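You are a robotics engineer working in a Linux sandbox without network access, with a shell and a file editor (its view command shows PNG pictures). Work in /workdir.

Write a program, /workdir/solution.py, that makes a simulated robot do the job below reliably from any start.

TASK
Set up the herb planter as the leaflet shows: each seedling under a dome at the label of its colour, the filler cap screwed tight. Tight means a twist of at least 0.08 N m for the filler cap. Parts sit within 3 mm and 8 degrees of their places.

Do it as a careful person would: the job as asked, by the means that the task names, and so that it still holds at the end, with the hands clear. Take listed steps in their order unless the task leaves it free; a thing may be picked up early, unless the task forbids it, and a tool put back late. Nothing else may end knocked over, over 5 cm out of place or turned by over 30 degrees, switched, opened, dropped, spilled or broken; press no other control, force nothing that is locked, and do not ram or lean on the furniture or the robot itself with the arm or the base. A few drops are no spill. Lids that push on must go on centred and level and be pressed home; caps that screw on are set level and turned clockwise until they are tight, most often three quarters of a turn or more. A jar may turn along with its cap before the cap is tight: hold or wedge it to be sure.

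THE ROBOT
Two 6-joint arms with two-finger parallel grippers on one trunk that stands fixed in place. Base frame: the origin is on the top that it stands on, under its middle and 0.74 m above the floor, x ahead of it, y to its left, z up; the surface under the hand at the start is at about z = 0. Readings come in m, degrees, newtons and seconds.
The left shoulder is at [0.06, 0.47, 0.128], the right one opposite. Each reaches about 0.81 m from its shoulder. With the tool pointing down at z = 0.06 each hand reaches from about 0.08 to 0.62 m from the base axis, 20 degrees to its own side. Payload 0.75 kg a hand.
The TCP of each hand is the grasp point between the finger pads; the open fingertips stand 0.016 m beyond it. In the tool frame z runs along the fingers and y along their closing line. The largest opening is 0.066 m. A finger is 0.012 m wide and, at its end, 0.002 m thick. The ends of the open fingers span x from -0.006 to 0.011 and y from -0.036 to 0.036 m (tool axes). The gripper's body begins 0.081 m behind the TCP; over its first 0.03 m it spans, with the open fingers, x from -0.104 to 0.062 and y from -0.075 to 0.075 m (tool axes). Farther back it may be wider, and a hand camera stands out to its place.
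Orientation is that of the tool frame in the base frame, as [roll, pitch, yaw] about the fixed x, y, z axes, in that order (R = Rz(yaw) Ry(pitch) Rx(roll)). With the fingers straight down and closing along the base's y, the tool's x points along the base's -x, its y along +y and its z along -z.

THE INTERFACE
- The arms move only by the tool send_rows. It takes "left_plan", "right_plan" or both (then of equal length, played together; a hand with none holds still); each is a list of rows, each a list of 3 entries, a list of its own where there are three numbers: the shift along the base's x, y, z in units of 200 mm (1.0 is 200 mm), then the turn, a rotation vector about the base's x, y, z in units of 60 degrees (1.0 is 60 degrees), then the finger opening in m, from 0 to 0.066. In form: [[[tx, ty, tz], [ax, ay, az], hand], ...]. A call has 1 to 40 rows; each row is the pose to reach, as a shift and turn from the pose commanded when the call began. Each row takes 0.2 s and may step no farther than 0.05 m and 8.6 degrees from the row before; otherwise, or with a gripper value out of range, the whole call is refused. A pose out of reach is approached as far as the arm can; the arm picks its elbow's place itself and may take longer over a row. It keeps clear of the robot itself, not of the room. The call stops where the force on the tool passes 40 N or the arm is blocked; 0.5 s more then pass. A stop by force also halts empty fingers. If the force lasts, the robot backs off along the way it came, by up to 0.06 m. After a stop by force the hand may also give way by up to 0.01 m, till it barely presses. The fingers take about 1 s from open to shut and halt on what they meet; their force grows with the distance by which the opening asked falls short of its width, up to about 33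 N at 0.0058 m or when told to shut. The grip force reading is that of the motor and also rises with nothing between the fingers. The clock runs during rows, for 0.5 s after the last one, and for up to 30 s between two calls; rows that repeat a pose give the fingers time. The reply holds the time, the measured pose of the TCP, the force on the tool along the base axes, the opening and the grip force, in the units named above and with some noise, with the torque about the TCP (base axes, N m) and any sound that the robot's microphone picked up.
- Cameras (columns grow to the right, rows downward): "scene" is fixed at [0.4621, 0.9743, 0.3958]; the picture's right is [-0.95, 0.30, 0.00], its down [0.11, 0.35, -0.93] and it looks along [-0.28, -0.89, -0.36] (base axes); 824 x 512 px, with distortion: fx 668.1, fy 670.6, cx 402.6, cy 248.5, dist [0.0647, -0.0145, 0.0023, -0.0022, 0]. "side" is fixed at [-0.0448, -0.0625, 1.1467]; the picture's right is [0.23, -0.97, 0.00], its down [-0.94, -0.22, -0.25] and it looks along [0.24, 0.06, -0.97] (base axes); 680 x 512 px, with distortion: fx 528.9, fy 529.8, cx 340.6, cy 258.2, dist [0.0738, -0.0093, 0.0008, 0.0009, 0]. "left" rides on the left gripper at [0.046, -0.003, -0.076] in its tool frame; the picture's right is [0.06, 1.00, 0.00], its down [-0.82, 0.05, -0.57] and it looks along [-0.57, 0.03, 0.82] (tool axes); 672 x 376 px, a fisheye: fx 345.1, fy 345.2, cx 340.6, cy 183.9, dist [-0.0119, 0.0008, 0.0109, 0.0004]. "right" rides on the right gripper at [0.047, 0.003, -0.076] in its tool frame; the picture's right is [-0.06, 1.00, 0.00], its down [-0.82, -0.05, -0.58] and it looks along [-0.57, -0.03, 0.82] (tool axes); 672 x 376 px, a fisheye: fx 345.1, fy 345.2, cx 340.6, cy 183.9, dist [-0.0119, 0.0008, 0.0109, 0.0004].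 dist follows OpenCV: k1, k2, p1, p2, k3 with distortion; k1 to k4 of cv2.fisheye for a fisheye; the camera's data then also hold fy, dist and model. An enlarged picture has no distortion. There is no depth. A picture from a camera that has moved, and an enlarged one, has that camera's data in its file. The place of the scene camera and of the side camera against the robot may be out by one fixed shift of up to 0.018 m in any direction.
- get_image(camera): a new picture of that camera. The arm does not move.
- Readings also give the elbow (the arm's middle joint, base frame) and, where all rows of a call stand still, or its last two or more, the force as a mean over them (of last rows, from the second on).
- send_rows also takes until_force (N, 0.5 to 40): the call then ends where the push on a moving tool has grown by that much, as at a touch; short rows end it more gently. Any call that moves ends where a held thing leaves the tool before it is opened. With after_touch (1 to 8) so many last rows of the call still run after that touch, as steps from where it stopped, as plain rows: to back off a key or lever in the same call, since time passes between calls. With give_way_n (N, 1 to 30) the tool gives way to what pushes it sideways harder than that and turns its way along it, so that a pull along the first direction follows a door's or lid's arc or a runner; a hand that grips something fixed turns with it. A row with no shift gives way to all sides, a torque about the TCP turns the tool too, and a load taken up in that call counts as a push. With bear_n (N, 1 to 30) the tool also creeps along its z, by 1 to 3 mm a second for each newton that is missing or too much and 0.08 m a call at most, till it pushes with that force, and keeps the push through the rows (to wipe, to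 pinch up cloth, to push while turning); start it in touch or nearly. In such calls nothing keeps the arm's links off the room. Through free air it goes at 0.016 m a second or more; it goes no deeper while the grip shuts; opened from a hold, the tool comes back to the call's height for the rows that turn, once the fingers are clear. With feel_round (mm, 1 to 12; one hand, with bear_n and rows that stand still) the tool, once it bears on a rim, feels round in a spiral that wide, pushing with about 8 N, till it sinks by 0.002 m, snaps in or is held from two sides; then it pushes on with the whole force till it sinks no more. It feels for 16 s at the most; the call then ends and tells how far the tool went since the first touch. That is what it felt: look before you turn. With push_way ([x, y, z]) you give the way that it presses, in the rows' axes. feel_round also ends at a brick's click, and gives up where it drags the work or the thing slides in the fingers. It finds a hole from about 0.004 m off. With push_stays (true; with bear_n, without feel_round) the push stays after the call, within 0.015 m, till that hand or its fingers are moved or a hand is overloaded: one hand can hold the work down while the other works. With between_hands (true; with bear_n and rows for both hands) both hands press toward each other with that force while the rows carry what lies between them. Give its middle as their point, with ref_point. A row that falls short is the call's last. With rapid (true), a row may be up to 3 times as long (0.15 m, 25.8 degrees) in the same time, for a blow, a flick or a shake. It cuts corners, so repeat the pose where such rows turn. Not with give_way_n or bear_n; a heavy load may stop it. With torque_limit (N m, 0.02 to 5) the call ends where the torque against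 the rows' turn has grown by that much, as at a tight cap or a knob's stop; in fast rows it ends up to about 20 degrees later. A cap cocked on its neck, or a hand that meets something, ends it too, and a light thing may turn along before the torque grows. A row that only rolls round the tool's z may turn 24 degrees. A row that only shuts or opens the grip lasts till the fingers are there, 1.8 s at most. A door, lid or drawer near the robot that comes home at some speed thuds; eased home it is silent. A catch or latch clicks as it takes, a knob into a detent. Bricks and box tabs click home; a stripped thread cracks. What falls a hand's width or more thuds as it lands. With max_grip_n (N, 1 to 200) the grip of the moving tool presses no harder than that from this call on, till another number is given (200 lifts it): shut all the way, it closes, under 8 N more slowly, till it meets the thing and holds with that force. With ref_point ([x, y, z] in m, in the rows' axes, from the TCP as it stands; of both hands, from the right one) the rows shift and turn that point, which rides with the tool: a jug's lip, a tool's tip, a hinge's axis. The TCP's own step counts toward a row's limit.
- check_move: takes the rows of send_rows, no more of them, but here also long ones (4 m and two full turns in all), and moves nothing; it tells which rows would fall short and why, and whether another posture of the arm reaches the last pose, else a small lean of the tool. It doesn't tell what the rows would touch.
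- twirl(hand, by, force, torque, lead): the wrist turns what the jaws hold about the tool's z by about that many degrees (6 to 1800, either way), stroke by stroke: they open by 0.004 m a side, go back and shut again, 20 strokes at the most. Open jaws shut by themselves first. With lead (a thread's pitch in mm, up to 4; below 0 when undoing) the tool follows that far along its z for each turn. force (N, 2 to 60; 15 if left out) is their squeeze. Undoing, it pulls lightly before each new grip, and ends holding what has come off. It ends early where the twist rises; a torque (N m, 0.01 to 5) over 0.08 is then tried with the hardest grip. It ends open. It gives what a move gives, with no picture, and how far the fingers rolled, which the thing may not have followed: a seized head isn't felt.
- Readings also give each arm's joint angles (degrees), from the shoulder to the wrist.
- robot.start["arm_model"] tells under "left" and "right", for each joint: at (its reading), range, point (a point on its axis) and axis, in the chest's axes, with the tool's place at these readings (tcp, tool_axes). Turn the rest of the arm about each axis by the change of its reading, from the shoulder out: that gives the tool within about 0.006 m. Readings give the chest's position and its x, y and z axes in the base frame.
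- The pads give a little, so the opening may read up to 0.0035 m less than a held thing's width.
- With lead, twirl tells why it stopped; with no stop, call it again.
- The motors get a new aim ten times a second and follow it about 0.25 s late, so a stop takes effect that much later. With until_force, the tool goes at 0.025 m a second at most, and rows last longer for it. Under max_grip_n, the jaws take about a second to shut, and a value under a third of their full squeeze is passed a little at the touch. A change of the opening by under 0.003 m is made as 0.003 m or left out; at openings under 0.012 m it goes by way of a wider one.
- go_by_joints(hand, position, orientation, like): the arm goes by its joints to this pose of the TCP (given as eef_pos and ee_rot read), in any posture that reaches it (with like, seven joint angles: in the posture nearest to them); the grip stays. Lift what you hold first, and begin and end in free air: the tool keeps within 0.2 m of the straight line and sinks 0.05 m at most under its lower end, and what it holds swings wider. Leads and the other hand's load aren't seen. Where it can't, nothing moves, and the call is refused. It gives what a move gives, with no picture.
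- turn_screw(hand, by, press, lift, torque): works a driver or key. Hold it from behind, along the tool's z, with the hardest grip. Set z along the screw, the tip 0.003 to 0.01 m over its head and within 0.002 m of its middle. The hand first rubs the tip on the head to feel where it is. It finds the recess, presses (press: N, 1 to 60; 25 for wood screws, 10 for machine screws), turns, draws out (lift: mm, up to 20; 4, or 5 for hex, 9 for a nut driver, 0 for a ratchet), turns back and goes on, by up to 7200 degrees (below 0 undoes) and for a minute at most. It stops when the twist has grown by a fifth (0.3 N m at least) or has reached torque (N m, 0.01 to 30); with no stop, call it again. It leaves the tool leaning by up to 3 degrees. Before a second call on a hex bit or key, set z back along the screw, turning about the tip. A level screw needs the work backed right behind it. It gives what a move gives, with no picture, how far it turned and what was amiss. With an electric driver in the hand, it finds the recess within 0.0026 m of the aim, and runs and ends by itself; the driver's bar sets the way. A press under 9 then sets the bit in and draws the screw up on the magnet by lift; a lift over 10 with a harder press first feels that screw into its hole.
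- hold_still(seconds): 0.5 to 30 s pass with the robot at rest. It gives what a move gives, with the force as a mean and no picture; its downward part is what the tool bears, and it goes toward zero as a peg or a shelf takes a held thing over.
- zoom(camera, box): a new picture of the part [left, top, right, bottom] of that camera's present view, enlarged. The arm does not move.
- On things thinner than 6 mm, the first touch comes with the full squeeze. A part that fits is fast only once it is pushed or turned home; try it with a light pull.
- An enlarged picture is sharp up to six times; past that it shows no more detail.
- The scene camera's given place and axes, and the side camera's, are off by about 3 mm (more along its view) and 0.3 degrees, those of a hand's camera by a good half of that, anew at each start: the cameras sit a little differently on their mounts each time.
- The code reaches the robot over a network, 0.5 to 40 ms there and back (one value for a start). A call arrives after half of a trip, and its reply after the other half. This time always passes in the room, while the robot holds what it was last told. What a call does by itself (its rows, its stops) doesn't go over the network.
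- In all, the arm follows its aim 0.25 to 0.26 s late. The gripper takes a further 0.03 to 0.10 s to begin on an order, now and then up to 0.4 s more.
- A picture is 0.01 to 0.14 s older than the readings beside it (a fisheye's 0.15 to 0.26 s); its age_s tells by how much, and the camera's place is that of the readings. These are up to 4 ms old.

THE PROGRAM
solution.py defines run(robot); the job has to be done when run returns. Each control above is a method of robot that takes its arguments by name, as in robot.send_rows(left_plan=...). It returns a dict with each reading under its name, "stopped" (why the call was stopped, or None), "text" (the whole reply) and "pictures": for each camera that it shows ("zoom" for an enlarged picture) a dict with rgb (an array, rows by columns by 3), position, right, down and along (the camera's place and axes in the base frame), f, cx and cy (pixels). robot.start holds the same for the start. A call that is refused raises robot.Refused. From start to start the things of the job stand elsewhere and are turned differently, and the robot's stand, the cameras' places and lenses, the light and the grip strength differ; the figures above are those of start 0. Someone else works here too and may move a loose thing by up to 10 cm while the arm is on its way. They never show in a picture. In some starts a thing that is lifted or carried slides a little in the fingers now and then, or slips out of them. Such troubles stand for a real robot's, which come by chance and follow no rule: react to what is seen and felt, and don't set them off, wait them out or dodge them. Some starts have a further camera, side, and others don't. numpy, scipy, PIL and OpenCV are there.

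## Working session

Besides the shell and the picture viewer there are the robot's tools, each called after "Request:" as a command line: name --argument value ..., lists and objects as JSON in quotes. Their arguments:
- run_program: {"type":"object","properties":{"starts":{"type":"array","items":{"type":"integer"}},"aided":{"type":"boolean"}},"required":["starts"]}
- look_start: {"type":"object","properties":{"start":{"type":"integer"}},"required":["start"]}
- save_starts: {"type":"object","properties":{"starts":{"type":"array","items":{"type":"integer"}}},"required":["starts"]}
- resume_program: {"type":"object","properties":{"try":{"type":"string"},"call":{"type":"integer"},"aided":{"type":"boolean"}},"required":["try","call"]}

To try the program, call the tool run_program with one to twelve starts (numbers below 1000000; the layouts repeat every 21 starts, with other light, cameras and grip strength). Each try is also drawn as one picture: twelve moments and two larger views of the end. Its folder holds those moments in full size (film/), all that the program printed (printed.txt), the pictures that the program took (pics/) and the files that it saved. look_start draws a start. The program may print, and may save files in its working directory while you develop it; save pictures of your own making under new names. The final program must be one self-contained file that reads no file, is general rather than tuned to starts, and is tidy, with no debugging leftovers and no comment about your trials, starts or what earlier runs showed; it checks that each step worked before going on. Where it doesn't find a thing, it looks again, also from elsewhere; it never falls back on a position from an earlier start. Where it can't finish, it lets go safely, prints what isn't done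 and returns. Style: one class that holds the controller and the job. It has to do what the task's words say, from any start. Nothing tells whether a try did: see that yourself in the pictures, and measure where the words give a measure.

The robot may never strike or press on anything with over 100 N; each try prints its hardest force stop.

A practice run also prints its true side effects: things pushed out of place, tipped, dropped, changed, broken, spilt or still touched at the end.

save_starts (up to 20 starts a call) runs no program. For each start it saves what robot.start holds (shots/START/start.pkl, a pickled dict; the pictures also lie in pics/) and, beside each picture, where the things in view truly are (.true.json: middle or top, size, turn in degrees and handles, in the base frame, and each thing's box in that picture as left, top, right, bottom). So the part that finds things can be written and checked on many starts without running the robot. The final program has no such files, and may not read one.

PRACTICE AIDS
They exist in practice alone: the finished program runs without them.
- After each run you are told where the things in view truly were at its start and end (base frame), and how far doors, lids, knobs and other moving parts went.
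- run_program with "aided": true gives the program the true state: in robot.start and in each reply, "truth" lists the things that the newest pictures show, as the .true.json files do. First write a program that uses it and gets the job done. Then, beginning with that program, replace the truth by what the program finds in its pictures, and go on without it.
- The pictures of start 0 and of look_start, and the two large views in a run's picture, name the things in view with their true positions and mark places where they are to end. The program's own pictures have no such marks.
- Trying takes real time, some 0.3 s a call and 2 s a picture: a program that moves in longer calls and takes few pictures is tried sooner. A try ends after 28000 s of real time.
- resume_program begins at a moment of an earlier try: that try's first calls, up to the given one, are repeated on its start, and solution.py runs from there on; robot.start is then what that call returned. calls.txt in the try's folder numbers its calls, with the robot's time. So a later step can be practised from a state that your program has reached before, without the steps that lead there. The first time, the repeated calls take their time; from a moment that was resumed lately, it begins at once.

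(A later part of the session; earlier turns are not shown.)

```bash
cd /workdir && sed -n 330,690p src/g_job.py
```

```text
        offsets = [-apply(node["pose"], grip["point"])[1], -closing[2]]
        if node["kind"] in SYMMETRY:
            across = np.eye(3)[np.abs(closing[:2]).argmin()]
            rows, offsets = rows + [np.r_[0, 0, 0, np.cross(across, closing)]], offsets + [-closing @ across]
        self.constrain(hand, name, rows, offsets, [0.4 * MM, 1 * DEG, 0.7 * DEG][:len(rows)])
        self.steer(hand, moved(self.place(hand), UP * node["how"]["rise"]))

    def line_up(self, view, name, parent):
        """Corrects a held part's place in the fingers and that of its seat: True if both are seen, False if the
        seat is not where it should show, and else None."""
        if parent == "table":
            self.review(view)
        site = parent == "table" or self.confirm_site(view, parent)
        held = self.track(view, name, self.slip(name))
        return site and (held or None)

    def watch(self, hand, name, parent, bearing=None):
        """Lets the other hand look at a held part and its seat from the side; tells whether both are seen."""
        foot, about = self.place(name)[:3, 3], [name, parent]
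        if parent == "post":  # the hood's blade must not hide it
            foot, about = foot - UP * 0.025, [parent]
        seen = self.line_up(self.inspect(OTHER[hand], foot, 0.2, 55 * DEG, bearing, about), name, parent)
        if seen is False:
            raise self.lose("tank")
        return self.line_up(self.look(OTHER[hand], foot, 0.11), name, parent) or seen

    def set_upright(self, name):
        """Takes in that a part that bears no load stands upright in its seat, however it may have leaned before."""
        node = self.nodes[name]
        self.loosen(name, SWAY)
        lean = motion(node["pose"], frame(node["pose"][:3, 3], yaw=heading(node["pose"])))
        self.constrain(node["parent"], name, np.eye(6)[3:5], lean[3:5], [0.15 * DEG] * 2)

    def tool_for(self, name, parent, pose):
        """The tool's frame that brings the held part to a pose in its parent's axes."""
        return self.place(parent) @ pose @ inv(self.nodes[name]["pose"])

    def hover(self, hand, name, parent, pose, sideways, upward):
        """Holds a part with its foot that near a pose in its parent's axes."""
        self.settle(hand, self.tool_for(name, parent, pose), sideways, upward, self.nodes[name]["pose"][:3, 3])

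    def bring_over(self, hand, name, parent, home, careful):
        """Brings the held part right over its seat, looking with both hands till its place there is sure. The post
        shows little more than its end to the hand that holds it, so the other one always looks."""
        how = self.nodes[name]["how"]
        entry = 0 if parent == "table" else how["entry"]
        self.make_way(hand)
        self.travel(hand, self.posture(hand, self.tool_for(name, parent, moved(home, UP * how["rise"]))))
        self.loosen(name, self.slip(name) / (6 if careful else 30))
        if parent == "post":
            self.set_upright(parent)
        if self.line_up(self.look(hand), name, parent) is False:
            self.watch(hand, name, parent)
            self.make_way(hand)
        self.hover(hand, name, parent, moved(home, UP * (entry + 0.009)), 3 * MM, 3 * MM)
        sure = self.line_up(self.look(hand), name, parent) and not careful and name != "post"
        for looks in range(3 if parent != "table" else int(name == "post")):
            doubt, bearing = self.doubt(parent, name)
            if sure and doubt < how["slack"] * (0.4, 0.55, 0.7)[looks]:
                break
            sure = self.watch(hand, name, parent, bearing + np.pi / 2) or sure
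        if parent != "table" and self.doubt(parent, name)[0] > 1.3 * how["slack"]:
            raise RuntimeError(f"the {name} cannot be lined up with its seat")
        self.hover(hand, name, parent, moved(home, UP * (entry + 0.003)), how["slack"] / 2, 1.5 * MM)

    def wiggle(self, hand, name, parent, pose, size):
        """Presses the held part toward a pose while circling round it and twisting."""
        how, turn = self.nodes[name]["how"], np.linspace(0, 4 * np.pi, 21)
        poses = [pose @ frame(swell * how["slack"] * np.array([np.cos(a), np.sin(a), 0]),
                              yaw=swell * how["twist"] * np.sin(1.5 * a))
                 for a, swell in zip(turn, size * np.sqrt(np.abs(np.sin(turn / 4))))]
        self.follow(hand, self.posture(hand, self.tool_for(name, parent, np.array(poses))), free=False)

    def lower(self, hand, name, parent, home):
        """Lowers the held part step by step, working it about where it hangs back; True if it gets home."""
        entry = 0 if parent == "table" else self.nodes[name]["how"]["entry"]
        for height in np.linspace(entry + 0.003, -0.003, int(entry / 0.009 + 2.6))[1:]:
            self.steer(hand, self.tool_for(name, parent, moved(home, UP * height)), free=False)
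            for size in (0.9, 1.8, 0):
                behind = motion(self.place(parent) @ home, self.place(name))[2] - max(height, -0.001)
                if behind < (0.0038 if height > 0 else 0.0025) or not size or not entry:
                    break
                self.wiggle(hand, name, parent, moved(home, UP * height), size)
            if behind > 0.005:
                return False
        return True

    def put(self, hand, name, parent, home, careful=False):
        """Sets the held part down at frame home in its parent's axes."""
        node, how = self.nodes[name], self.nodes[name]["how"]
        cost, turn = self.grip_costs(hand, name, (self.place(parent) @ home)[None], True)
        if not np.isfinite(cost[0, 0]):
            raise RuntimeError(f"the {name} cannot be set down from this grip")
        self.turn_frame(name, -heading(how["turns"][turn[0, 0]]))
        node["ends"][1:] = [(parent, home)]
        self.bring_over(hand, name, parent, home, careful)
        if not self.lower(hand, name, parent, home):
            self.steer(hand, self.tool_for(name, parent, moved(home, UP * how["rise"])), free=False)
            raise RuntimeError(f"the {name} does not go home")
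        self.let_go(hand, name, parent, home)

    def let_go(self, hand, name, parent, home):
        """Leaves the held part at frame home in its parent's axes."""
        node = self.nodes[name]
        self.grip(hand, node["grip"]["opening"])
        self.arms[hand]["holds"] = None
        if parent == "table":
            cov = centred(spread((2, 2, 0.2), (0.15, 0.15, 1.5)), (0, 0, 0), home[:3, :3].T)
            self.add(name, parent, home, cov, node["kind"])
        else:
            self.attach(name, parent)
            self.loosen(name, spread((1, 1, 2), (2, 2, 1 if node["kind"] in SYMMETRY else 0.01)))
            play = [0.8 * MM, 0.8 * MM, 2 * MM] + [1 * DEG] * 3
            self.constrain(parent, name, np.eye(6), motion(node["pose"], home), play)
            self.loosen(self.root(parent), SHOVE / 40)
            if parent == "post":
                self.loosen(parent, SWAY)
        self.withdraw(hand, name)

    def withdraw(self, hand, name):
        """Lifts the open hand off a part and looks how that stands; the post under the hood is judged by that."""
        self.steer(hand, self.well_above(name, self.place(hand), self.arms[hand]["opening"]))
        self.grip(hand, WIDE_OPEN)
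        view, top = self.look(hand), apply(self.place(name), UP * self.nodes[name]["shape"]["high"][2])
        self.review(view, [name, "post"])
        if not (self.track(view, name, self.nudge(name))
                or self.track(self.look(hand, top, 0.07), name, self.nudge(name))):
            raise self.lose(name)

    def put_aside(self, hand, margin=0.02):
        """Sets what a hand holds down on a free spot of the table."""
        name = self.arms[hand]["holds"]
        spots = self.free_spots(name, margin)
        cost = self.grip_costs(hand, name, spots, False)[0][:, 0]
        spots = spots[np.argsort(cost + 3 * np.linalg.norm(spots[:, :3, 3] - self.place(name)[:3, 3], axis=1))[:40]]
        cost = self.grip_costs(hand, name, spots, True)[0][:, 0]
        if not np.isfinite(cost.min()):
            raise RuntimeError(f"no spot to put the {name} down")
        self.put(hand, name, "table", spots[cost.argmin()])

    def clear_round(self, name):
        """Moves the nearest of the parts that stand close by another out of the way."""
        parts = [other for other in self.things() if other != name and self.nodes[other]["how"]
                 and self.nodes[other]["parent"] == "table"]
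        room = gaps(apply(self.place(name), self.nodes[name]["shape"]["points"]),
                    [(self.nodes[other]["shape"], self.place(other)) for other in parts])
        for gap, other in sorted(zip(room, parts)):
            if gap < 0.035 and np.isfinite((way := self.plan(other, self.place(other)))["cost"]):
                self.pick(way["hand"], other, way["grip"])
                return self.put_aside(way["hand"], 0.039)

    def dropped(self, hand):
        """Notes that a part has left the fingers; it is sought first where it came from or was to go, if it was
        over one of these, or else on the table below."""
        name, self.arms[hand]["holds"] = self.arms[hand]["holds"], None
        node, T = self.nodes[name], self.place(name)
        near = [(parent, pose) for parent, pose in node["ends"]
                if np.linalg.norm((self.place(parent) @ pose - T)[:2, 3]) < 0.012]
        parent, pose = (near or [("table", frame([*T[:2, 3], 0], yaw=heading(T)))])[0]
        cov = spread((2, 2, 1), (0.5, 0.5, 2 if node["kind"] in SYMMETRY else 0.01))
        self.add(name, parent, pose, cov, node["kind"])
        self.lose(name)

    def recover(self):
        """Brings both hands into free air after a step went wrong; a part that is all but seated is left there."""
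        for hand, arm in self.arms.items():
            if name := arm["holds"]:
                self.grip(hand, 0)
                parent, home = self.nodes[name]["ends"][-1]
                off = motion(self.place(parent) @ home, self.place(name))
                if arm["width"] < self.nodes[name]["grip"]["width"] - 0.005:
                    self.dropped(hand)
                elif np.linalg.norm(off[:2]) < 3 * MM and abs(off[2]) < 7 * MM:
                    self.let_go(hand, name, parent, home)
            if not arm["holds"] and arm["opening"] == 0:
                self.grip(hand, min(arm["width"] + 0.02, WIDE_OPEN))
            if self.room(hand, arm["q"]).min() < 0.012:
                self.steer(hand, moved(self.place(hand), UP * 0.04), free=False)

    def attempt(self, action, *arguments):
        """Does something; if that goes wrong, tells why, gets clear and returns None."""
        try:
            return action(*arguments)
        except (RuntimeError, ValueError) as trouble:
            self.tell(trouble)
        for arm in self.arms.values():
            arm["mishaps"].append(arm["tool"])
        for _ in range(3):
            try:
                return self.recover()
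            except (RuntimeError, ValueError) as trouble:
                self.tell(trouble)

    def tell(self, trouble):
        if str(trouble) != self.trouble:
            print(trouble)
        self.trouble = str(trouble)

    # -------------------------------------------------------------- the job

    def steps(self):
        """Each part with what it goes on and its frame there, in the leaflet's order."""
        yield "float", "tank", seat(STEM_HOLE, 8)
        yield "deck", "tank", seat((0, 0), 64)
        yield "cap", "deck", seat(NECK, 18.5)
        for k in range(3):
            yield f"cup {k + 1}", "deck", seat(HOLES[k], -22)
        for k in range(3):
            yield (self.labels or HERBS)[k], f"cup {k + 1}", seat((0, 0), 4)
        for k in range(3):
            yield f"dome {k + 1}", f"cup {k + 1}", seat((0, 0), 39)
        yield "post", "deck", seat(SOCKET, 15)
        yield "hood", "post", seat((0, 0), 134)

    def seated(self, name, parent, home):
        if name not in self.things() or self.nodes[name]["parent"] != parent:
            return False
        pose, corners = self.nodes[name]["pose"], self.nodes[name]["shape"]["corners"]
        off, proud = motion(home, pose), (apply(pose, corners) - apply(home, corners))[:, 2].max()
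        turn = np.linalg.norm(off[3:]) if name in SYMMETRY else tilt(pose)
        return np.linalg.norm([*off[:2], max(off[2], 0)]) < 2.6 * MM and proud < 2.9 * MM and turn < 5 * DEG

    def install(self, name, parent, home, tries):
        """Takes a part to its seat, or to a spot on the table from where that can be reached."""
        goal = self.place(parent) @ home
        for hand in HANDS:
            held = self.arms[hand]["holds"]
            if held == name and tries % 5 and np.isfinite(self.grip_costs(hand, name, goal[None], True)[0][0, 0]):
                return self.put(hand, name, parent, home, careful=True)
            if held:
                return self.put_aside(hand)
        way = self.plan(name, goal)
        if not np.isfinite(way["cost"]):
            self.clear_round(name)
            self.lose(name)
            self.searches.pop(name, None)
            raise RuntimeError(f"no way to bring the {name} to its place")
        self.pick(way["hand"], name, way["grip"])
        self.put(way["hand"], name, *((parent, home) if way["spot"] is None else ("table", way["spot"])))

    def plan_stroke(self):
        """The hand, and its frame on the cap, from which it can turn farthest clockwise; with that angle."""
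        yaws = -np.arange(72) * 10 * DEG
        holds = joint(2, yaws) @ frame([0, 0, 0.02], tool_axes(0))
        options = []
        for hand in HANDS:
            q = self.posture(hand, self.place("cap") @ holds)
            others = self.standing(["cap", "deck", "tank"]) + self.fixtures
            room = headroom(carried(self.place("cap") @ holds, hand_points(0.05)), others)
            cost = strain(q) + crowding(room, 5 * MM, 20 * MM) + self.shyness(hand, q)
            for first in range(36):
                able = (cost[first:] < 1.5) & (q[first:, 5] >= q[first, 5]) & (yaws[first] - yaws[first:] < 5.5)
                count = np.argmin(able)
                options.append((min(count, 25) - 10 * cost[first], hand, holds[first], (count - 1) * 10 * DEG))
        return max(options, key=lambda option: option[0])[1:]

    def cap_is_down(self):
        return self.nodes["cap"]["pose"][2, 3] < 15.6 * MM

    def twist(self, hand, angle):
        """Turns the gripped cap by up to that angle. True if it stands the twist twice at one place, or if it is
        down on the deck already and the fingers slide on it."""
        arm, stop = self.arms[hand], -np.inf
        start, width = arm["q"], arm["width"]
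        sink = self.posture(hand, moved(self.place(hand), -UP * MM)) - start

        def turn(further, **options):
            """Rolls the hand on by these angles, pressing a little and following the thread."""
            turns = arm["q"][5] - start[5] + np.array(further)[:, None] * DEG
            path = start + sink * (1 + CAP_PITCH * turns / (2 * np.pi)) + turns * np.eye(6)[5]
            return self.follow(hand, path, free=False, **options)["stopped"]

        for _ in range(16):
            turned, sliding = arm["q"][5] - start[5], arm["width"] < width - 2 * MM
            if self.cap_is_down() and (sliding or turned > 120 * DEG):
                return True
            if sliding or angle - turned < 9 * DEG:
                break
            if not turn(np.arange(3, min(52, (angle - turned) / DEG), 3), torque_limit=TIGHT):
                turn([-1.5])
            elif arm["q"][5] - stop > 8 * DEG:
                stop = arm["q"][5]
            else:
                turn([-1.5])
                turn(np.arange(2, 13, 2), torque_limit=1.6 * TIGHT)
                return True
        return False

    def screw_cap(self):
        """One stroke on the cap; True if it is then tight."""
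        hand, hold, angle = self.plan_stroke()
        if angle < 30 * DEG:
            raise RuntimeError("no room to turn the cap")
        grip = dict(HANDLING["cap"]["grips"][0], hold=hold)
        self.close_on(hand, "cap", grip)
        self.loosen("cap", spread((0.5, 0.5, 2), (1, 1, 0.01)))
        self.loosen("tank", SHOVE / 4)
        tight = self.twist(hand, angle)
        self.grip(hand, grip["opening"])
        self.withdraw(hand, "cap")
        return tight and self.cap_is_down()

    def work_on(self, name, parent, home, tries):
        """One try at a step; True once it is done."""
        self.find_missing([name, parent] + ["sleeve"] * (name == "float"))
        if not self.seated(name, parent, home):
            self.install(name, parent, home, tries)
        if not self.seated(name, parent, home):
            return False
        if name == "cap":
            return self.screw_cap()
        self.constrain(parent, name, np.eye(6)[2:3], motion(self.nodes[name]["pose"], home)[2:3], [0.3 * MM])
        return True

    def finish(self, name, parent, home):
        """Works at one step till it is done, making good what goes wrong; False if it cannot be done."""
        self.refuted.clear()
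        for arm in self.arms.values():
            arm["mishaps"].clear()
        if any(self.attempt(self.work_on, name, parent, home, tries) for tries in range(14)):
            self.done.append(name)
        return name in self.done

    def remaining(self):
        return [(name, parent, home) for name, parent, home in self.steps() if name not in self.done]

    def look_over(self, hand):
        """Looks at the finished planter; a part that has left its place is to be done again."""
        self.make_way(hand)
        self.review(self.inspect(hand, apply(self.place("deck"), UP * 0.06), 0.34, 45 * DEG, about=self.things()))
        for name in self.gone & set(self.done):
            self.tell(self.lose(name))

    def run(self):
        self.survey()
        for _ in range(2 * len(self.remaining())):
            if not self.remaining():
                for hand in HANDS:
                    self.attempt(self.look_over, hand)
            if not self.remaining() or not self.finish(*self.remaining()[0]):
                break
        for hand in HANDS * 3:
            if self.arms[hand]["holds"]:
                self.attempt(self.put_aside, hand)
        for hand in HANDS:
            self.attempt(self.make_way, hand)
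        left = [name for name, _, _ in self.remaining()]
        print("Not done: " + ", ".join(left) if left else "The planter is set up.")


def run(robot):
    Planter(robot).run()
```

```bash
cd /workdir && cat src/e_ways.py
```

```text
# ------------------------------------------------------------------ how each part is found and handled

# The colour that gives a thing away, that patch's height and width (mm), and the share of its edges that must show.
CUES = {"deck": ("wood", 14, 90, 0.62), "tank": ("white", 35, 100, 0.62), "hood": ("white", 18, 30, 0.62),
        "stand": ("wood", 28, 60, 0.7), "tray": ("black", 24, 50, 0.6), "cap": ("blue", 14, 30, 0.65),
        "float": ("red", 55, 8, 0.65), "cup": ("black", 40, 50, 0.55), "dome": ("white", 66, 14, 0.65),
        "post": ("white", 80, 20, 0.55), "sleeve": ("white", 34, 30, 0.55), "leaflet": ("white", 0, 100, 0.4),
        **{herb: (herb, 46, 12, 0.5) for herb in HERBS}}
PROOF = {"post": 0.88}  # a bare bar fits many straight edges, so more of it must show if it may lie anywhere
GLASS_CUE = ("glass", 30, 45)  # for a dome whose knob is underneath
# How many turns about its own z leave a thing the same; round things count as 24.
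SYMMETRY = {"deck": 1, "hood": 1, "leaflet": 1, "tank": 2, "tray": 2, "post": 2, "stand": 4}
# How far a part that fell is tipped (degrees): leaning on something, lying, and upside down.
FALLS = {"cup": (35, 72.4, 180), "dome": (35, 90, 136), "cap": (45, 90, 180), "float": (45, 96.8), "post": (45, 90),
         **{herb: (35, 81.8) for herb in HERBS}}
LOOSE = ("stand", "hood", "tray", "cap", "float", *HERBS, "cup 1", "cup 2", "cup 3", "dome 1", "dome 2", "dome 3")
# The first views of the left hand, mirrored for the right: the point (x, y) and distance (m), slant and bearing.
SURVEY = ((0.43, 0, 0.4, 20, 0), (0.25, 0, 0.36, 10, 0), (0.36, 0, 0.36, 35, 90), (0.33, 0, 0.34, 25, -45),
          *((x, y, 0.34, 25, 0) for x, y in ((0.4, 0.36), (0.26, 0.3), (0.12, 0.26), (0.54, 0.4), (0.38, 0.56))))
GRID = [(x, y, 0.03) for y in (-0.5, -0.3, -0.1, 0.1, 0.3, 0.5) for x in (0.12, 0.3, 0.48)]  # for a further search
# How far a thing may have gone unnoticed: standing, in the fingers (tool axes), and the planter as a whole.
NUDGE, SLIP, SHOVE = spread((6, 6, 2), (2, 2, 4)), spread((3, 1, 4), (2, 6, 2)), spread((6, 6, 0.1), (0.02, 0.02, 2))
SWAY = spread(0.1, (1.2, 1.2, 0.6))  # the post's play in its socket
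WEIGHT = {"deck": 0.21, "hood": 0.12}  # against that of the arm; the other parts weigh next to nothing
DECK_TOP = 0.078
SAFE_HEIGHT = 0.18  # above all things; the arms keep to it while one is not found
FINGERTIP = np.array([3.5, 0, 17]) * MM
TIGHT, CAP_PITCH = 0.13, 3.3  # the twist that the cap must stand (N m), and how far it sinks in a turn (mm)


def grips_on(kind, floor, width, at=(0, 0), flipped=False, spare=True):
    """Grips on a part from above, or with flipped from its foot, at many leans: each the tool's frame in the part's
    axes, the width between the fingers, their opening before, and the point that they pinch. The fingers' ends go
    as far as height floor; width is the part's measure there along y, or along x and y if both serve (mm). A spare
    grip may lean further, and opens less."""
    steepest, margin = (90, 12 * MM) if spare else (67.5, 20 * MM)
    base, grips = frame(np.array([*at, floor]) * MM, rot([np.pi * flipped, 0, 0])), []
    end = FINGERS[0]["points"][FINGERS[0]["points"][:, 2] > -6 * MM]
    for lean in np.arange(-steepest, steepest + 1, 7.5) * DEG:
        axes = tool_axes(0, lean)
        x, _, z = (end @ axes.T).T / MM
        back = axes[0] @ [3.5 + np.clip(lean / (8 * DEG), -2, 2), 0, 17]
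        if abs(lean) > 35 * DEG:  # the fingertips must not reach the table under a part that lies on it
            back = np.sign(lean) * ((np.sign(lean) * x).max() - min(np.min(width) / 3, 6))
        for k, yaw in enumerate(np.arange(0, 360 / SYMMETRY.get(kind, 24), 180 / np.size(width)) * DEG):
            span = np.ravel(width)[-1 - k % np.size(width)] * MM
            grips.append(dict(hold=base @ frame(yaw=yaw) @ frame(np.array([-back, 0, -z.min()]) * MM, axes), width=span,
                              opening=min(WIDE_OPEN, span + margin), point=apply(base, UP * 5 * MM)))
    return grips


def handling(kind, floor, width, force, entry, rise, slack, twist=0.0, at=(0, 0)):
    """How a part is gripped and fitted. It meets its seat entry above home, where it may be slack off the middle,
    and is free at rise (all mm). Where it sticks it is twisted to and fro by twist degrees."""
    count = SYMMETRY.get(kind, 24)
    return dict(grips=grips_on(kind, floor, width, at, spare=False), force=force, entry=entry * MM, rise=rise * MM,
                turns=joint(2, np.arange(count) * 2 * np.pi / count), slack=slack * MM, twist=twist * DEG)


HANDLING = {"float": handling("float", 69, 7.8, 25, 26, 78, 1.2),
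            "deck": handling("deck", 18, 26, 200, 23, 45, 1.5, 0.4, SOCKET),
            "cap": handling("cap", 3, 33.2, 200, 6, 30, 1.2),
            "cup": handling("cup", 41.5, 51.4, 15, 10, 50, 2.0),
            "dome": handling("dome", 58.5, 14, 20, 9, 55, 1.5),
            "post": handling("post", 132, (20, 12), 200, 27, 45, 1.2, 2.0),
            "hood": handling("hood", 15.5, (34, 26), 200, 26, 42, 1.2, 2.0),
            **{herb: handling(herb, 46, 38.2, 15, 10, 58, 2.0) for herb in HERBS}}
# Further grips for parts that have fallen over.
SPARE_GRIPS = {"float": grips_on("float", 40, 7.8) + grips_on("float", 3, 23.6),
               "post": [grip for floor in (95, 60, 25) for grip in grips_on("post", floor, (20, 12))],
               "cup": grips_on("cup", 31, 43.6, flipped=True), "cap": grips_on("cap", 13, 33.2, flipped=True),
               "dome": grips_on("dome", 22, 57.4) + grips_on("dome", 20, 57.4, flipped=True)}


def seat(at, height):
    return frame(np.array([*at, height]) * MM)


def resting(kind, lean, stride):
    """Poses of a thing on the table's origin, tipped by lean and turned in steps of stride (degrees)."""
    if not lean:
        return joint(2, np.arange(0, 360 / SYMMETRY.get(kind, 360), stride) * DEG)
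    faces = [frame(R=rot([lean * DEG, 0, 0])) @ frame(yaw=spin) for spin in (0, np.pi / 2)[:1 + (kind in SYMMETRY)]]
    return np.vstack([joint(2, np.arange(0, 360 if lean < 180 else 1, stride) * DEG)
                      @ moved(T, -UP * apply(T, SHAPES[kind]["corners"])[:, 2].min()) for T in faces])


def hull_mask(view, things):
    """The pixels that things (shape, pose in the camera's axes) cover."""
    mask = np.zeros(view["rgb"].shape[:2], np.uint8)
    for model, pose in things:
        for piece in model["solids"]:
            points = apply(pose, piece["skin"])
            points = points[points[:, 2] > 0.01]
            if len(points) > 2:
                cv2.fillConvexPoly(mask, cv2.convexHull(project(view["lens"], points).astype(np.int32)), 1)
    return cv2.dilate(mask, np.ones((7, 7), np.uint8)) > 0


def on_table(points):
    return ((points[..., :2] > TABLE[0]) & (points[..., :2] < TABLE[1])).all(-1)


def on_level(view, eye, pixels, height):
    """Where the rays of pixels, from a camera at frame eye, meet a level plane."""
    way = rays(view["lens"], pixels) @ eye[:3, :3].T
    return eye[:3, 3] + way * (eye[2, 3] - height) / np.maximum(-way[..., 2:], 1e-3)


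def cue_spots(view, eye, colour, width, height, known):
    """Places at a height where a patch of a colour shows that the known things do not explain."""
    rows, columns = view["rgb"].shape[:2]
    grid = on_level(view, eye, np.stack(np.meshgrid(np.arange(2, columns, 4), np.arange(2, rows, 4)), -1), height)
    inside = on_table(grid) & (np.linalg.norm(grid - eye[:3, 3], axis=-1) < 0.62)
    patch = colour_map(view, COLOUR_ID[colour]) * ~hull_mask(view, known)
    patch *= cv2.resize(inside.astype(np.float32), (columns, rows))
    size = 0.3 * width * MM * view["lens"]["f"] / (1.15 * (eye[2, 3] - height))
    heat = cv2.GaussianBlur(patch, (0, 0), size) - 0.5 * cv2.GaussianBlur(patch, (0, 0), 3 * size)
    for _ in range(6 if width < 20 else 4):
        _, peak, _, pixel = cv2.minMaxLoc(heat)
        if peak < 0.15:
            return
        cv2.circle(heat, pixel, int(4 * size + 6), 0, -1)
        yield on_level(view, eye, pixel, height)


def sweep(view, eye, model, poses, reach):
    """Shifts each of a model's poses over the table to where its outline fits best; the best come first."""
    stride = max(3 * MM, reach / 12)
    line_up = np.arange(-reach, reach + 1e-6, stride)
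    shifts = np.stack(np.meshgrid(line_up, line_up, 0), -1).reshape(-1, 3)
    rng, lens, found = np.random.default_rng(0), view["lens"], []
    for T in poses:
        pose = inv(eye) @ T
        _, P, D, inner, outer, length = contour(model, inv(pose)[:3, 3], lens["f"])
        length = length * (inner != outer)
        if not length.any():
            continue
        pick = rng.choice(len(P), 70, p=length / length.sum())
        X = apply(pose, P[pick])
        normal = unit(project(lens, apply(pose, P[pick] + D[pick] * 1e-4)) - project(lens, X))[:, ::-1] * [-1, 1]
        gap = max(1.5, 0.8 * stride * lens["f"] / np.linalg.norm(X.mean(0)))
        score = outline_score(view, project(lens, X + (shifts @ eye[:3, :3])[:, None]), normal, inner[pick], gap)
        found.append((score.max() / len(pick), moved(T, shifts[score.argmax()])))
    return sorted(found, key=lambda entry: -entry[0])


def other_herb(view, pose, kind):
    """Whether a thing at this pose is a seedling whose band does not show its own colour."""
    if kind not in HERBS:
        return False
    eye = inv(pose)[:3, 3]
    angles = np.arctan2(eye[1], eye[0]) + np.linspace(-0.9, 0.9, 15)
    band = np.stack([19.1 * np.cos(angles), 19.1 * np.sin(angles), np.full(15, 46.0)], 1) * MM
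    pixels = project(view["lens"], apply(pose, band))[None]
    votes = [sample(colour_map(view, COLOUR_ID[herb]), pixels).mean() for herb in HERBS]
    return HERBS[np.argmax(votes)] != kind or max(votes) <= 0.35
```

```bash
cd /workdir && sed -n 1,300p src/f_planter.py
```

```text
class Planter:
    """The controller and the job.

    All that is known is kept as a tree of frames (arm bases, hands, cameras, things) with one covariance, so
    that each picture corrects both the things' places and the arms' own errors. A step that goes wrong raises
    RuntimeError; the job then looks again and tries anew.
    """

    def __init__(self, robot):
        self.robot, self.nodes, self.cov, self.arms = robot, {}, np.zeros((0, 0)), {}
        self.floor, self.labels, self.shapes = SAFE_HEIGHT, None, dict(SHAPES)
        self.gone, self.searches, self.refuted, self.done, self.trouble = set(), {}, [], [], None
        self.fixtures = [(MAST, np.eye(4))]
        for hand in HANDS:
            shoulder = frame(robot.start["chest position"] + np.array([0.06, 0.47 * SIDE[hand], 0]))
            mount = inv(read_frame(robot.start, hand)) @ camera_frame(robot.start["pictures"][hand])
            self.arms[hand] = dict(shoulder=shoulder, mount=mount, q=np.zeros(6), error=np.zeros(18), lead=np.zeros(12),
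                                   lead_cov=np.zeros((18, 18)), opening=WIDE_OPEN, gain=np.ones(3), holds=None,
                                   mishaps=[])
            self.fixtures.append((ARM_BASE, frame(shoulder[:3, 3] * [1, 1, 0])))
            self.add(hand + " base", "table", shoulder, spread((8, 2.5, 2), (0.15, 0.3, 0.01)))
            self.add(hand, hand + " base", np.eye(4), np.diag(JOINT_ERROR ** 2))
            self.add(hand + " camera", hand, mount, spread(1.9, 0.2))
        self.read(robot.start)
        for hand in HANDS:
            self.guess_command(hand)

    # -------------------------------------------------------------- what is known

    def add(self, name, parent, pose, cov, kind=None):
        """Enters a frame that rides on its parent and is known within cov."""
        if name not in self.nodes:
            size = len(self.cov)
            self.cov = np.pad(self.cov, (0, len(cov)))
            self.nodes[name] = dict(at=slice(size, size + len(cov)), J=np.eye(6))
        node = self.nodes[name]
        node.update(parent=parent, pose=pose, kind=kind, shape=self.shapes.get(kind), how=HANDLING.get(kind))
        self.cov[node["at"]] = self.cov[:, node["at"]] = 0
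        self.cov[node["at"], node["at"]] = cov

    def place(self, name):
        return np.eye(4) if name == "table" else self.place(self.nodes[name]["parent"]) @ self.nodes[name]["pose"]

    def things(self):
        """The things whose place is known."""
        return [name for name, node in self.nodes.items() if node["kind"] and self.nodes[self.root(name)]["kind"]]

    def root(self, name):
        """The thing on the table, or in a hand, that a thing rides on."""
        parent = self.nodes[name]["parent"]
        return name if parent in ("table", *HANDS) else self.root(parent)

    def loose(self, name):
        """Whether a thing stands on the table, or has been set in its place and bears nothing."""
        bears = any(node["parent"] == name for node in self.nodes.values())
        return self.nodes[name]["parent"] == "table" or name in self.done and not bears

    def relation(self, a, b):
        """The pose of b in a's axes, and how it changes with the errors of all frames."""
        T, H = self.place(b), np.zeros((6, len(self.cov)))
        for name, sign in ((a, -1), (b, 1)):
            while name != "table":
                node = self.nodes[name]
                H[:, node["at"]] += sign * adjoint(inv(T) @ self.place(name)) @ node["J"]
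                name = node["parent"]
        return inv(self.place(a)) @ T, H

    def attach(self, name, parent):
        """Lets a thing ride on another from now on."""
        node = self.nodes[name]
        node["pose"], H = self.relation(parent, name)
        node["parent"] = parent
        self.cov[node["at"]] = H @ self.cov
        self.cov[:, node["at"]] = self.cov @ H.T

    def turn_frame(self, name, angle):
        """Turns the frame of a thing that looks the same either way."""
        node, A = self.nodes[name], adjoint(frame(yaw=-angle))
        node["pose"] = node["pose"] @ frame(yaw=angle)
        self.cov[node["at"]] = A @ self.cov[node["at"]]
        self.cov[:, node["at"]] = self.cov[:, node["at"]] @ A.T

    def loosen(self, name, cov):
        at = self.nodes[name]["at"]
        self.cov[at, at] += cov

    def correct(self, change):
        for name, node in self.nodes.items():
            if name in self.arms:
                self.arms[name]["error"] += change[node["at"]]
                self.pose_hand(name)
            else:
                node["pose"] = node["pose"] @ step(change[node["at"]])

    def observe(self, a, b, info, vector):
        """Takes in a measurement of b's motion against a, given as information matrix and vector."""
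        before, total = self.relation(a, b)[0], np.zeros(len(self.cov))
        for _ in range(3):
            T, H = self.relation(a, b)
            gain = self.cov @ H.T @ np.linalg.inv(np.eye(6) + info @ H @ self.cov @ H.T)
            change = gain @ (vector - info @ (motion(before, T) - H @ total)) - total
            self.correct(change)
            total += change
            if np.abs(change).max() < 2e-3:
                break
        self.cov -= gain @ info @ H @ self.cov
        self.cov = (self.cov + self.cov.T) / 2

    def constrain(self, a, b, rows, offsets, deviations):
        """Takes in that b's motion against a, along each of rows, is about that offset."""
        weighted = np.array(rows, float).T / np.square(deviations)
        self.observe(a, b, weighted @ rows, weighted @ offsets)

    def doubt(self, a, b):
        """The greatest standard deviation of b's origin against a across b's z, and its bearing."""
        H = self.relation(a, b)[1][:2]
        values, axes = np.linalg.eigh(H @ self.cov @ H.T)
        x, y = self.place(b)[:2, :2] @ axes[:, 1]
        return np.sqrt(values[1]), np.arctan2(y, x)

    def slip(self, name):
        """How far a held part may slide between the fingertips and swing about them, in its own axes."""
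        tool = inv(self.nodes[name]["pose"])
        return centred(SLIP, apply(tool, FINGERTIP), tool[:3, :3])

    def nudge(self, name):
        """How far a standing or lying thing may have gone unnoticed, in its own axes."""
        return centred(NUDGE, (0, 0, 0), self.place(name)[:3, :3].T)

    def pose_hand(self, hand):
        arm, node = self.arms[hand], self.nodes[hand]
        offset, sag, play = arm["error"].reshape(3, 6)
        arm["bias"] = offset + sag * arm["lever"] + play
        node["pose"], J = forward(arm["q"] + arm["bias"])
        node["J"] = np.hstack([J, J * arm["lever"], J])

    def read(self, reply):
        """Takes in the readings; what was known of a joint's play fades as the joint turns."""
        for hand, arm in self.arms.items():
            arm["tool"] = read_frame(reply, hand)
            q = inverse(inv(arm["shoulder"]) @ arm["tool"])
            kept = np.exp(-np.maximum(np.abs(q - arm["q"]) - 0.1 * DEG, 0) / (4 * DEG))
            at = np.arange(12, 18) + self.nodes[hand]["at"].start
            self.cov[at] *= kept[:, None]
            self.cov[:, at] *= kept
            self.cov[at, at] += (1 - kept ** 2) * JOINT_ERROR[12:] ** 2
            arm["error"][12:] *= kept
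            arm.update(q=q, lever=leverage(q), width=reply[hand + "_grip_width"])
            self.pose_hand(hand)

    # -------------------------------------------------------------- room to move

    def posture(self, hand, tools):
        """The joint readings at which the tool truly is at these frames."""
        return inverse(inv(self.place(hand + " base")) @ tools) - self.arms[hand]["bias"]

    def body(self, hand, q):
        """The frames of upper arm, forearm and tool at these joint readings."""
        frames = links(q + self.arms[hand]["bias"])
        return [self.place(hand + " base") @ frames[k] for k in (1, 2, -1)]

    def arm_shapes(self, hand):
        upper, fore, tool = self.body(hand, self.arms[hand]["q"])
        fingers = [(finger, tool @ T) for finger, T in finger_frames(self.arms[hand]["width"])]
        return [(LINK, upper), (LINK, fore), (PALM, tool)] + fingers

    def standing(self, without=()):
        return [(self.nodes[name]["shape"], self.place(name)) for name in self.things() if name not in without]

    def bulk(self, without):
        """All that is in the way but one thing; a lost thing counts as being where it was last."""
        return [(node["shape"], self.place(name)) for name, node in self.nodes.items()
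                if node["shape"] and name != without] + self.fixtures

    def room(self, hand, q):
        """At each of these postures, how near the arm and its load come to each obstacle, and last to the floor."""
        arm = self.arms[hand]
        points = hand_points(arm["width"])
        if arm["holds"]:
            node = self.nodes[arm["holds"]]
            points = np.vstack([points, apply(node["pose"], node["shape"]["points"])])
        _, fore, tool = self.body(hand, q)
        points = np.concatenate([carried(tool, points), carried(fore, LINK["points"])], -2)
        return np.concatenate([gaps(points, self.bulk(arm["holds"]) + self.arm_shapes(OTHER[hand])),
                               points[..., 2:].min(-2) - self.floor], -1)

    def route(self, hand, goal, effort=0):
        """The postures to pass on the way to goal, and what share of the wanted room that way lacks. If no plain
        way is free, that many bends of the best one are tried."""
        start, rng = self.arms[hand]["q"], np.random.default_rng(0)
        first, last = self.room(hand, np.array([start, goal]))
        widening = np.r_[np.full(len(first) - 1, 0.15), 0.3]

        def lack(via):
            path = np.vstack([np.linspace(a, b, 2 + int(np.abs(b - a) @ SWING / 0.02))
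                              for a, b in zip([start, *via], [*via, goal])])
            gone = np.r_[0, np.cumsum(np.abs(np.diff(path, axis=0)) @ SWING)][:, None]
            wanted = np.minimum(np.minimum(first + widening * gone, last + widening * (gone[-1] - gone)) - 0.003, 0.025)
            return ((wanted - self.room(hand, path)) / np.maximum(wanted, 0.006)).max()

        ways = [[raised(start, height, radius), raised(goal, height, radius)]
                for height, radius in ((0.25, 1), (0.32, 1), (0.39, 1), (0.32, 0.36), (0.45, 0.33), (0.45, 0.22))]
        best, least = [], lack([])
        for k in range(len(ways) + effort):
            if least <= 0:
                break
            if k < len(ways):
                via = ways[k]
            else:
                bend = rng.standard_normal((2, 6)) * rng.choice([0, 0.03, 0.08], (2, 1)) / SWING
                via = np.clip((best if len(best) else ways[0]) + bend, JOINT_LOW + 3 * DEG, JOINT_HIGH - 3 * DEG)
            lacking = lack(via)
            if lacking < least:
                best, least = via, lacking
        return [*best, goal], least

    # -------------------------------------------------------------- moving

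    def call(self, control, **arguments):
        try:
            reply = getattr(self.robot, control)(**arguments)
        except self.robot.Refused as refusal:
            raise RuntimeError(f"{control} was refused: {refusal}") from None
        if "left_eef_pos" in reply:
            self.read(reply)
        return reply

    def leads(self, hand, q):
        """How far each joint's command must lead it to bear its load, and how much further to turn it."""
        arm = self.arms[hand]
        load = leverage(q) * (1 + (WEIGHT.get(arm["holds"], 0.02) if arm["holds"] else 0))
        return SAG[0] + SAG[1] * load + arm["lead"][:6], FRICTION[0] + FRICTION[1] * np.abs(load) + arm["lead"][6:]

    def guess_command(self, hand):
        """Rows count from the commanded pose, which is not told: at the start and after a stop it is guessed."""
        arm = self.arms[hand]
        arm["command"], J = forward(arm["q"] + 0.7 * self.leads(hand, arm["q"])[0])
        J[:3] = arm["command"][:3, :3] @ J[:3]
        arm["lead_cov"] = np.diag(np.r_[np.zeros(6), LEAD_ERROR] ** 2)
        arm["lead_cov"][:6, :6] = (J * (np.array([0.2, 0.5, 0.3, 0.2, 0.25, 0.3]) * DEG) ** 2) @ J.T

    def learn_leads(self, hand, turned, missed, way):
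        """Corrects the commanded pose and the leads by what the joints that were led fell short in free air."""
        arm, led = self.arms[hand], way != 0
        kept = np.r_[np.ones(6), np.full(12, np.exp(-np.abs(turned) @ SWING / 0.4))]
        arm["lead"] *= kept[6:]
        cov = arm["lead_cov"] * np.outer(kept, kept) + np.diag((1 - kept ** 2) * np.r_[np.zeros(6), LEAD_ERROR] ** 2)
        T, J = forward(arm["q"])
        to_joints = np.linalg.inv(np.vstack([T[:3, :3] @ J[:3], J[3:]]))[led]
        H = np.hstack([-to_joints, np.eye(6)[led], np.diag(way)[led]])
        expected = H @ cov @ H.T + to_joints @ spread(0.55, 0.15) @ to_joints.T + np.eye(led.sum()) * (0.04 * DEG) ** 2
        expected *= max(1, missed[led] @ np.linalg.solve(expected, missed[led]) / 20)
        gain = cov @ H.T @ np.linalg.inv(expected)
        change = gain @ missed[led]
        arm["command"] = moved(arm["command"], change[:3]) @ frame(R=rot(change[3:6]))
        arm["lead"] += change[6:]
        arm["lead_cov"] = cov - gain @ H @ cov

    def send(self, hand, aims, **options):
        """Commands joint angles one after the other, as rows of the tool's poses; returns the last reply."""
        arm, tools = self.arms[hand], []
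        for before, aim in zip([inverse(arm["command"]), *aims], aims):
            d = motion(*links(np.array([before, aim]))[-1])
            count = int(max(np.linalg.norm(d[:3]) / 0.042, np.linalg.norm(d[3:]) / (7.8 * DEG))) + 1
            tools += list(links(np.linspace(before, aim, count + 1)[1:])[-1])
        while tools:
            origin, rows = arm["command"], []
            while tools and len(rows) < 40:
                turn = rotvec(tools[0][:3, :3] @ origin[:3, :3].T)
                if np.linalg.norm(turn) > 160 * DEG:
                    break
                arm["command"] = tools.pop(0)
                shift = (arm["command"] - origin)[:3, 3]
                rows.append([(shift / 0.2).tolist(), (turn / (60 * DEG)).tolist(), arm["opening"]])
            reply = self.call("send_rows", **{hand + "_plan": rows}, **options)
            if reply["stopped"] or "out of reach" in reply["text"]:
                self.guess_command(hand)
                if "torque_limit" in options and "torque" in str(reply["stopped"]):
                    return reply
                if "force" in str(reply["stopped"]):
                    self.bumped(hand)
                raise RuntimeError(f"the {hand} arm was stopped: {reply['stopped'] or 'out of reach'}")
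        return reply

    def bumped(self, hand):
        """Notes that the things near a hand may have been shoved, so that they are found anew."""
        points = apply(self.place(hand), hand_points(self.arms[hand]["width"]))
        near = {self.root(name) for name, gap in zip(self.things(), gaps(points, self.standing())) if gap < 0.035}
        self.gone |= near - {"leaflet", self.arms[hand]["holds"]}

    def follow(self, hand, path, free=True, **options):
        """Moves through postures, leading each joint; in free air it learns from where the arm comes to rest."""
        start = reached = self.arms[hand]["q"]
        way, aims = np.zeros(6), []
        for q in path:
            turning = np.abs(q - reached) > 0.025 * DEG
            way, reached = np.where(turning, np.sign(q - reached), way), np.where(turning, q, reached)
            sag, friction = self.leads(hand, reached)
            aims.append(reached + sag + way * friction)
        reply = self.send(hand, aims + [aims[-1], aims[-1], aims[-1] - way * friction * EASE_OFF], **options)
```

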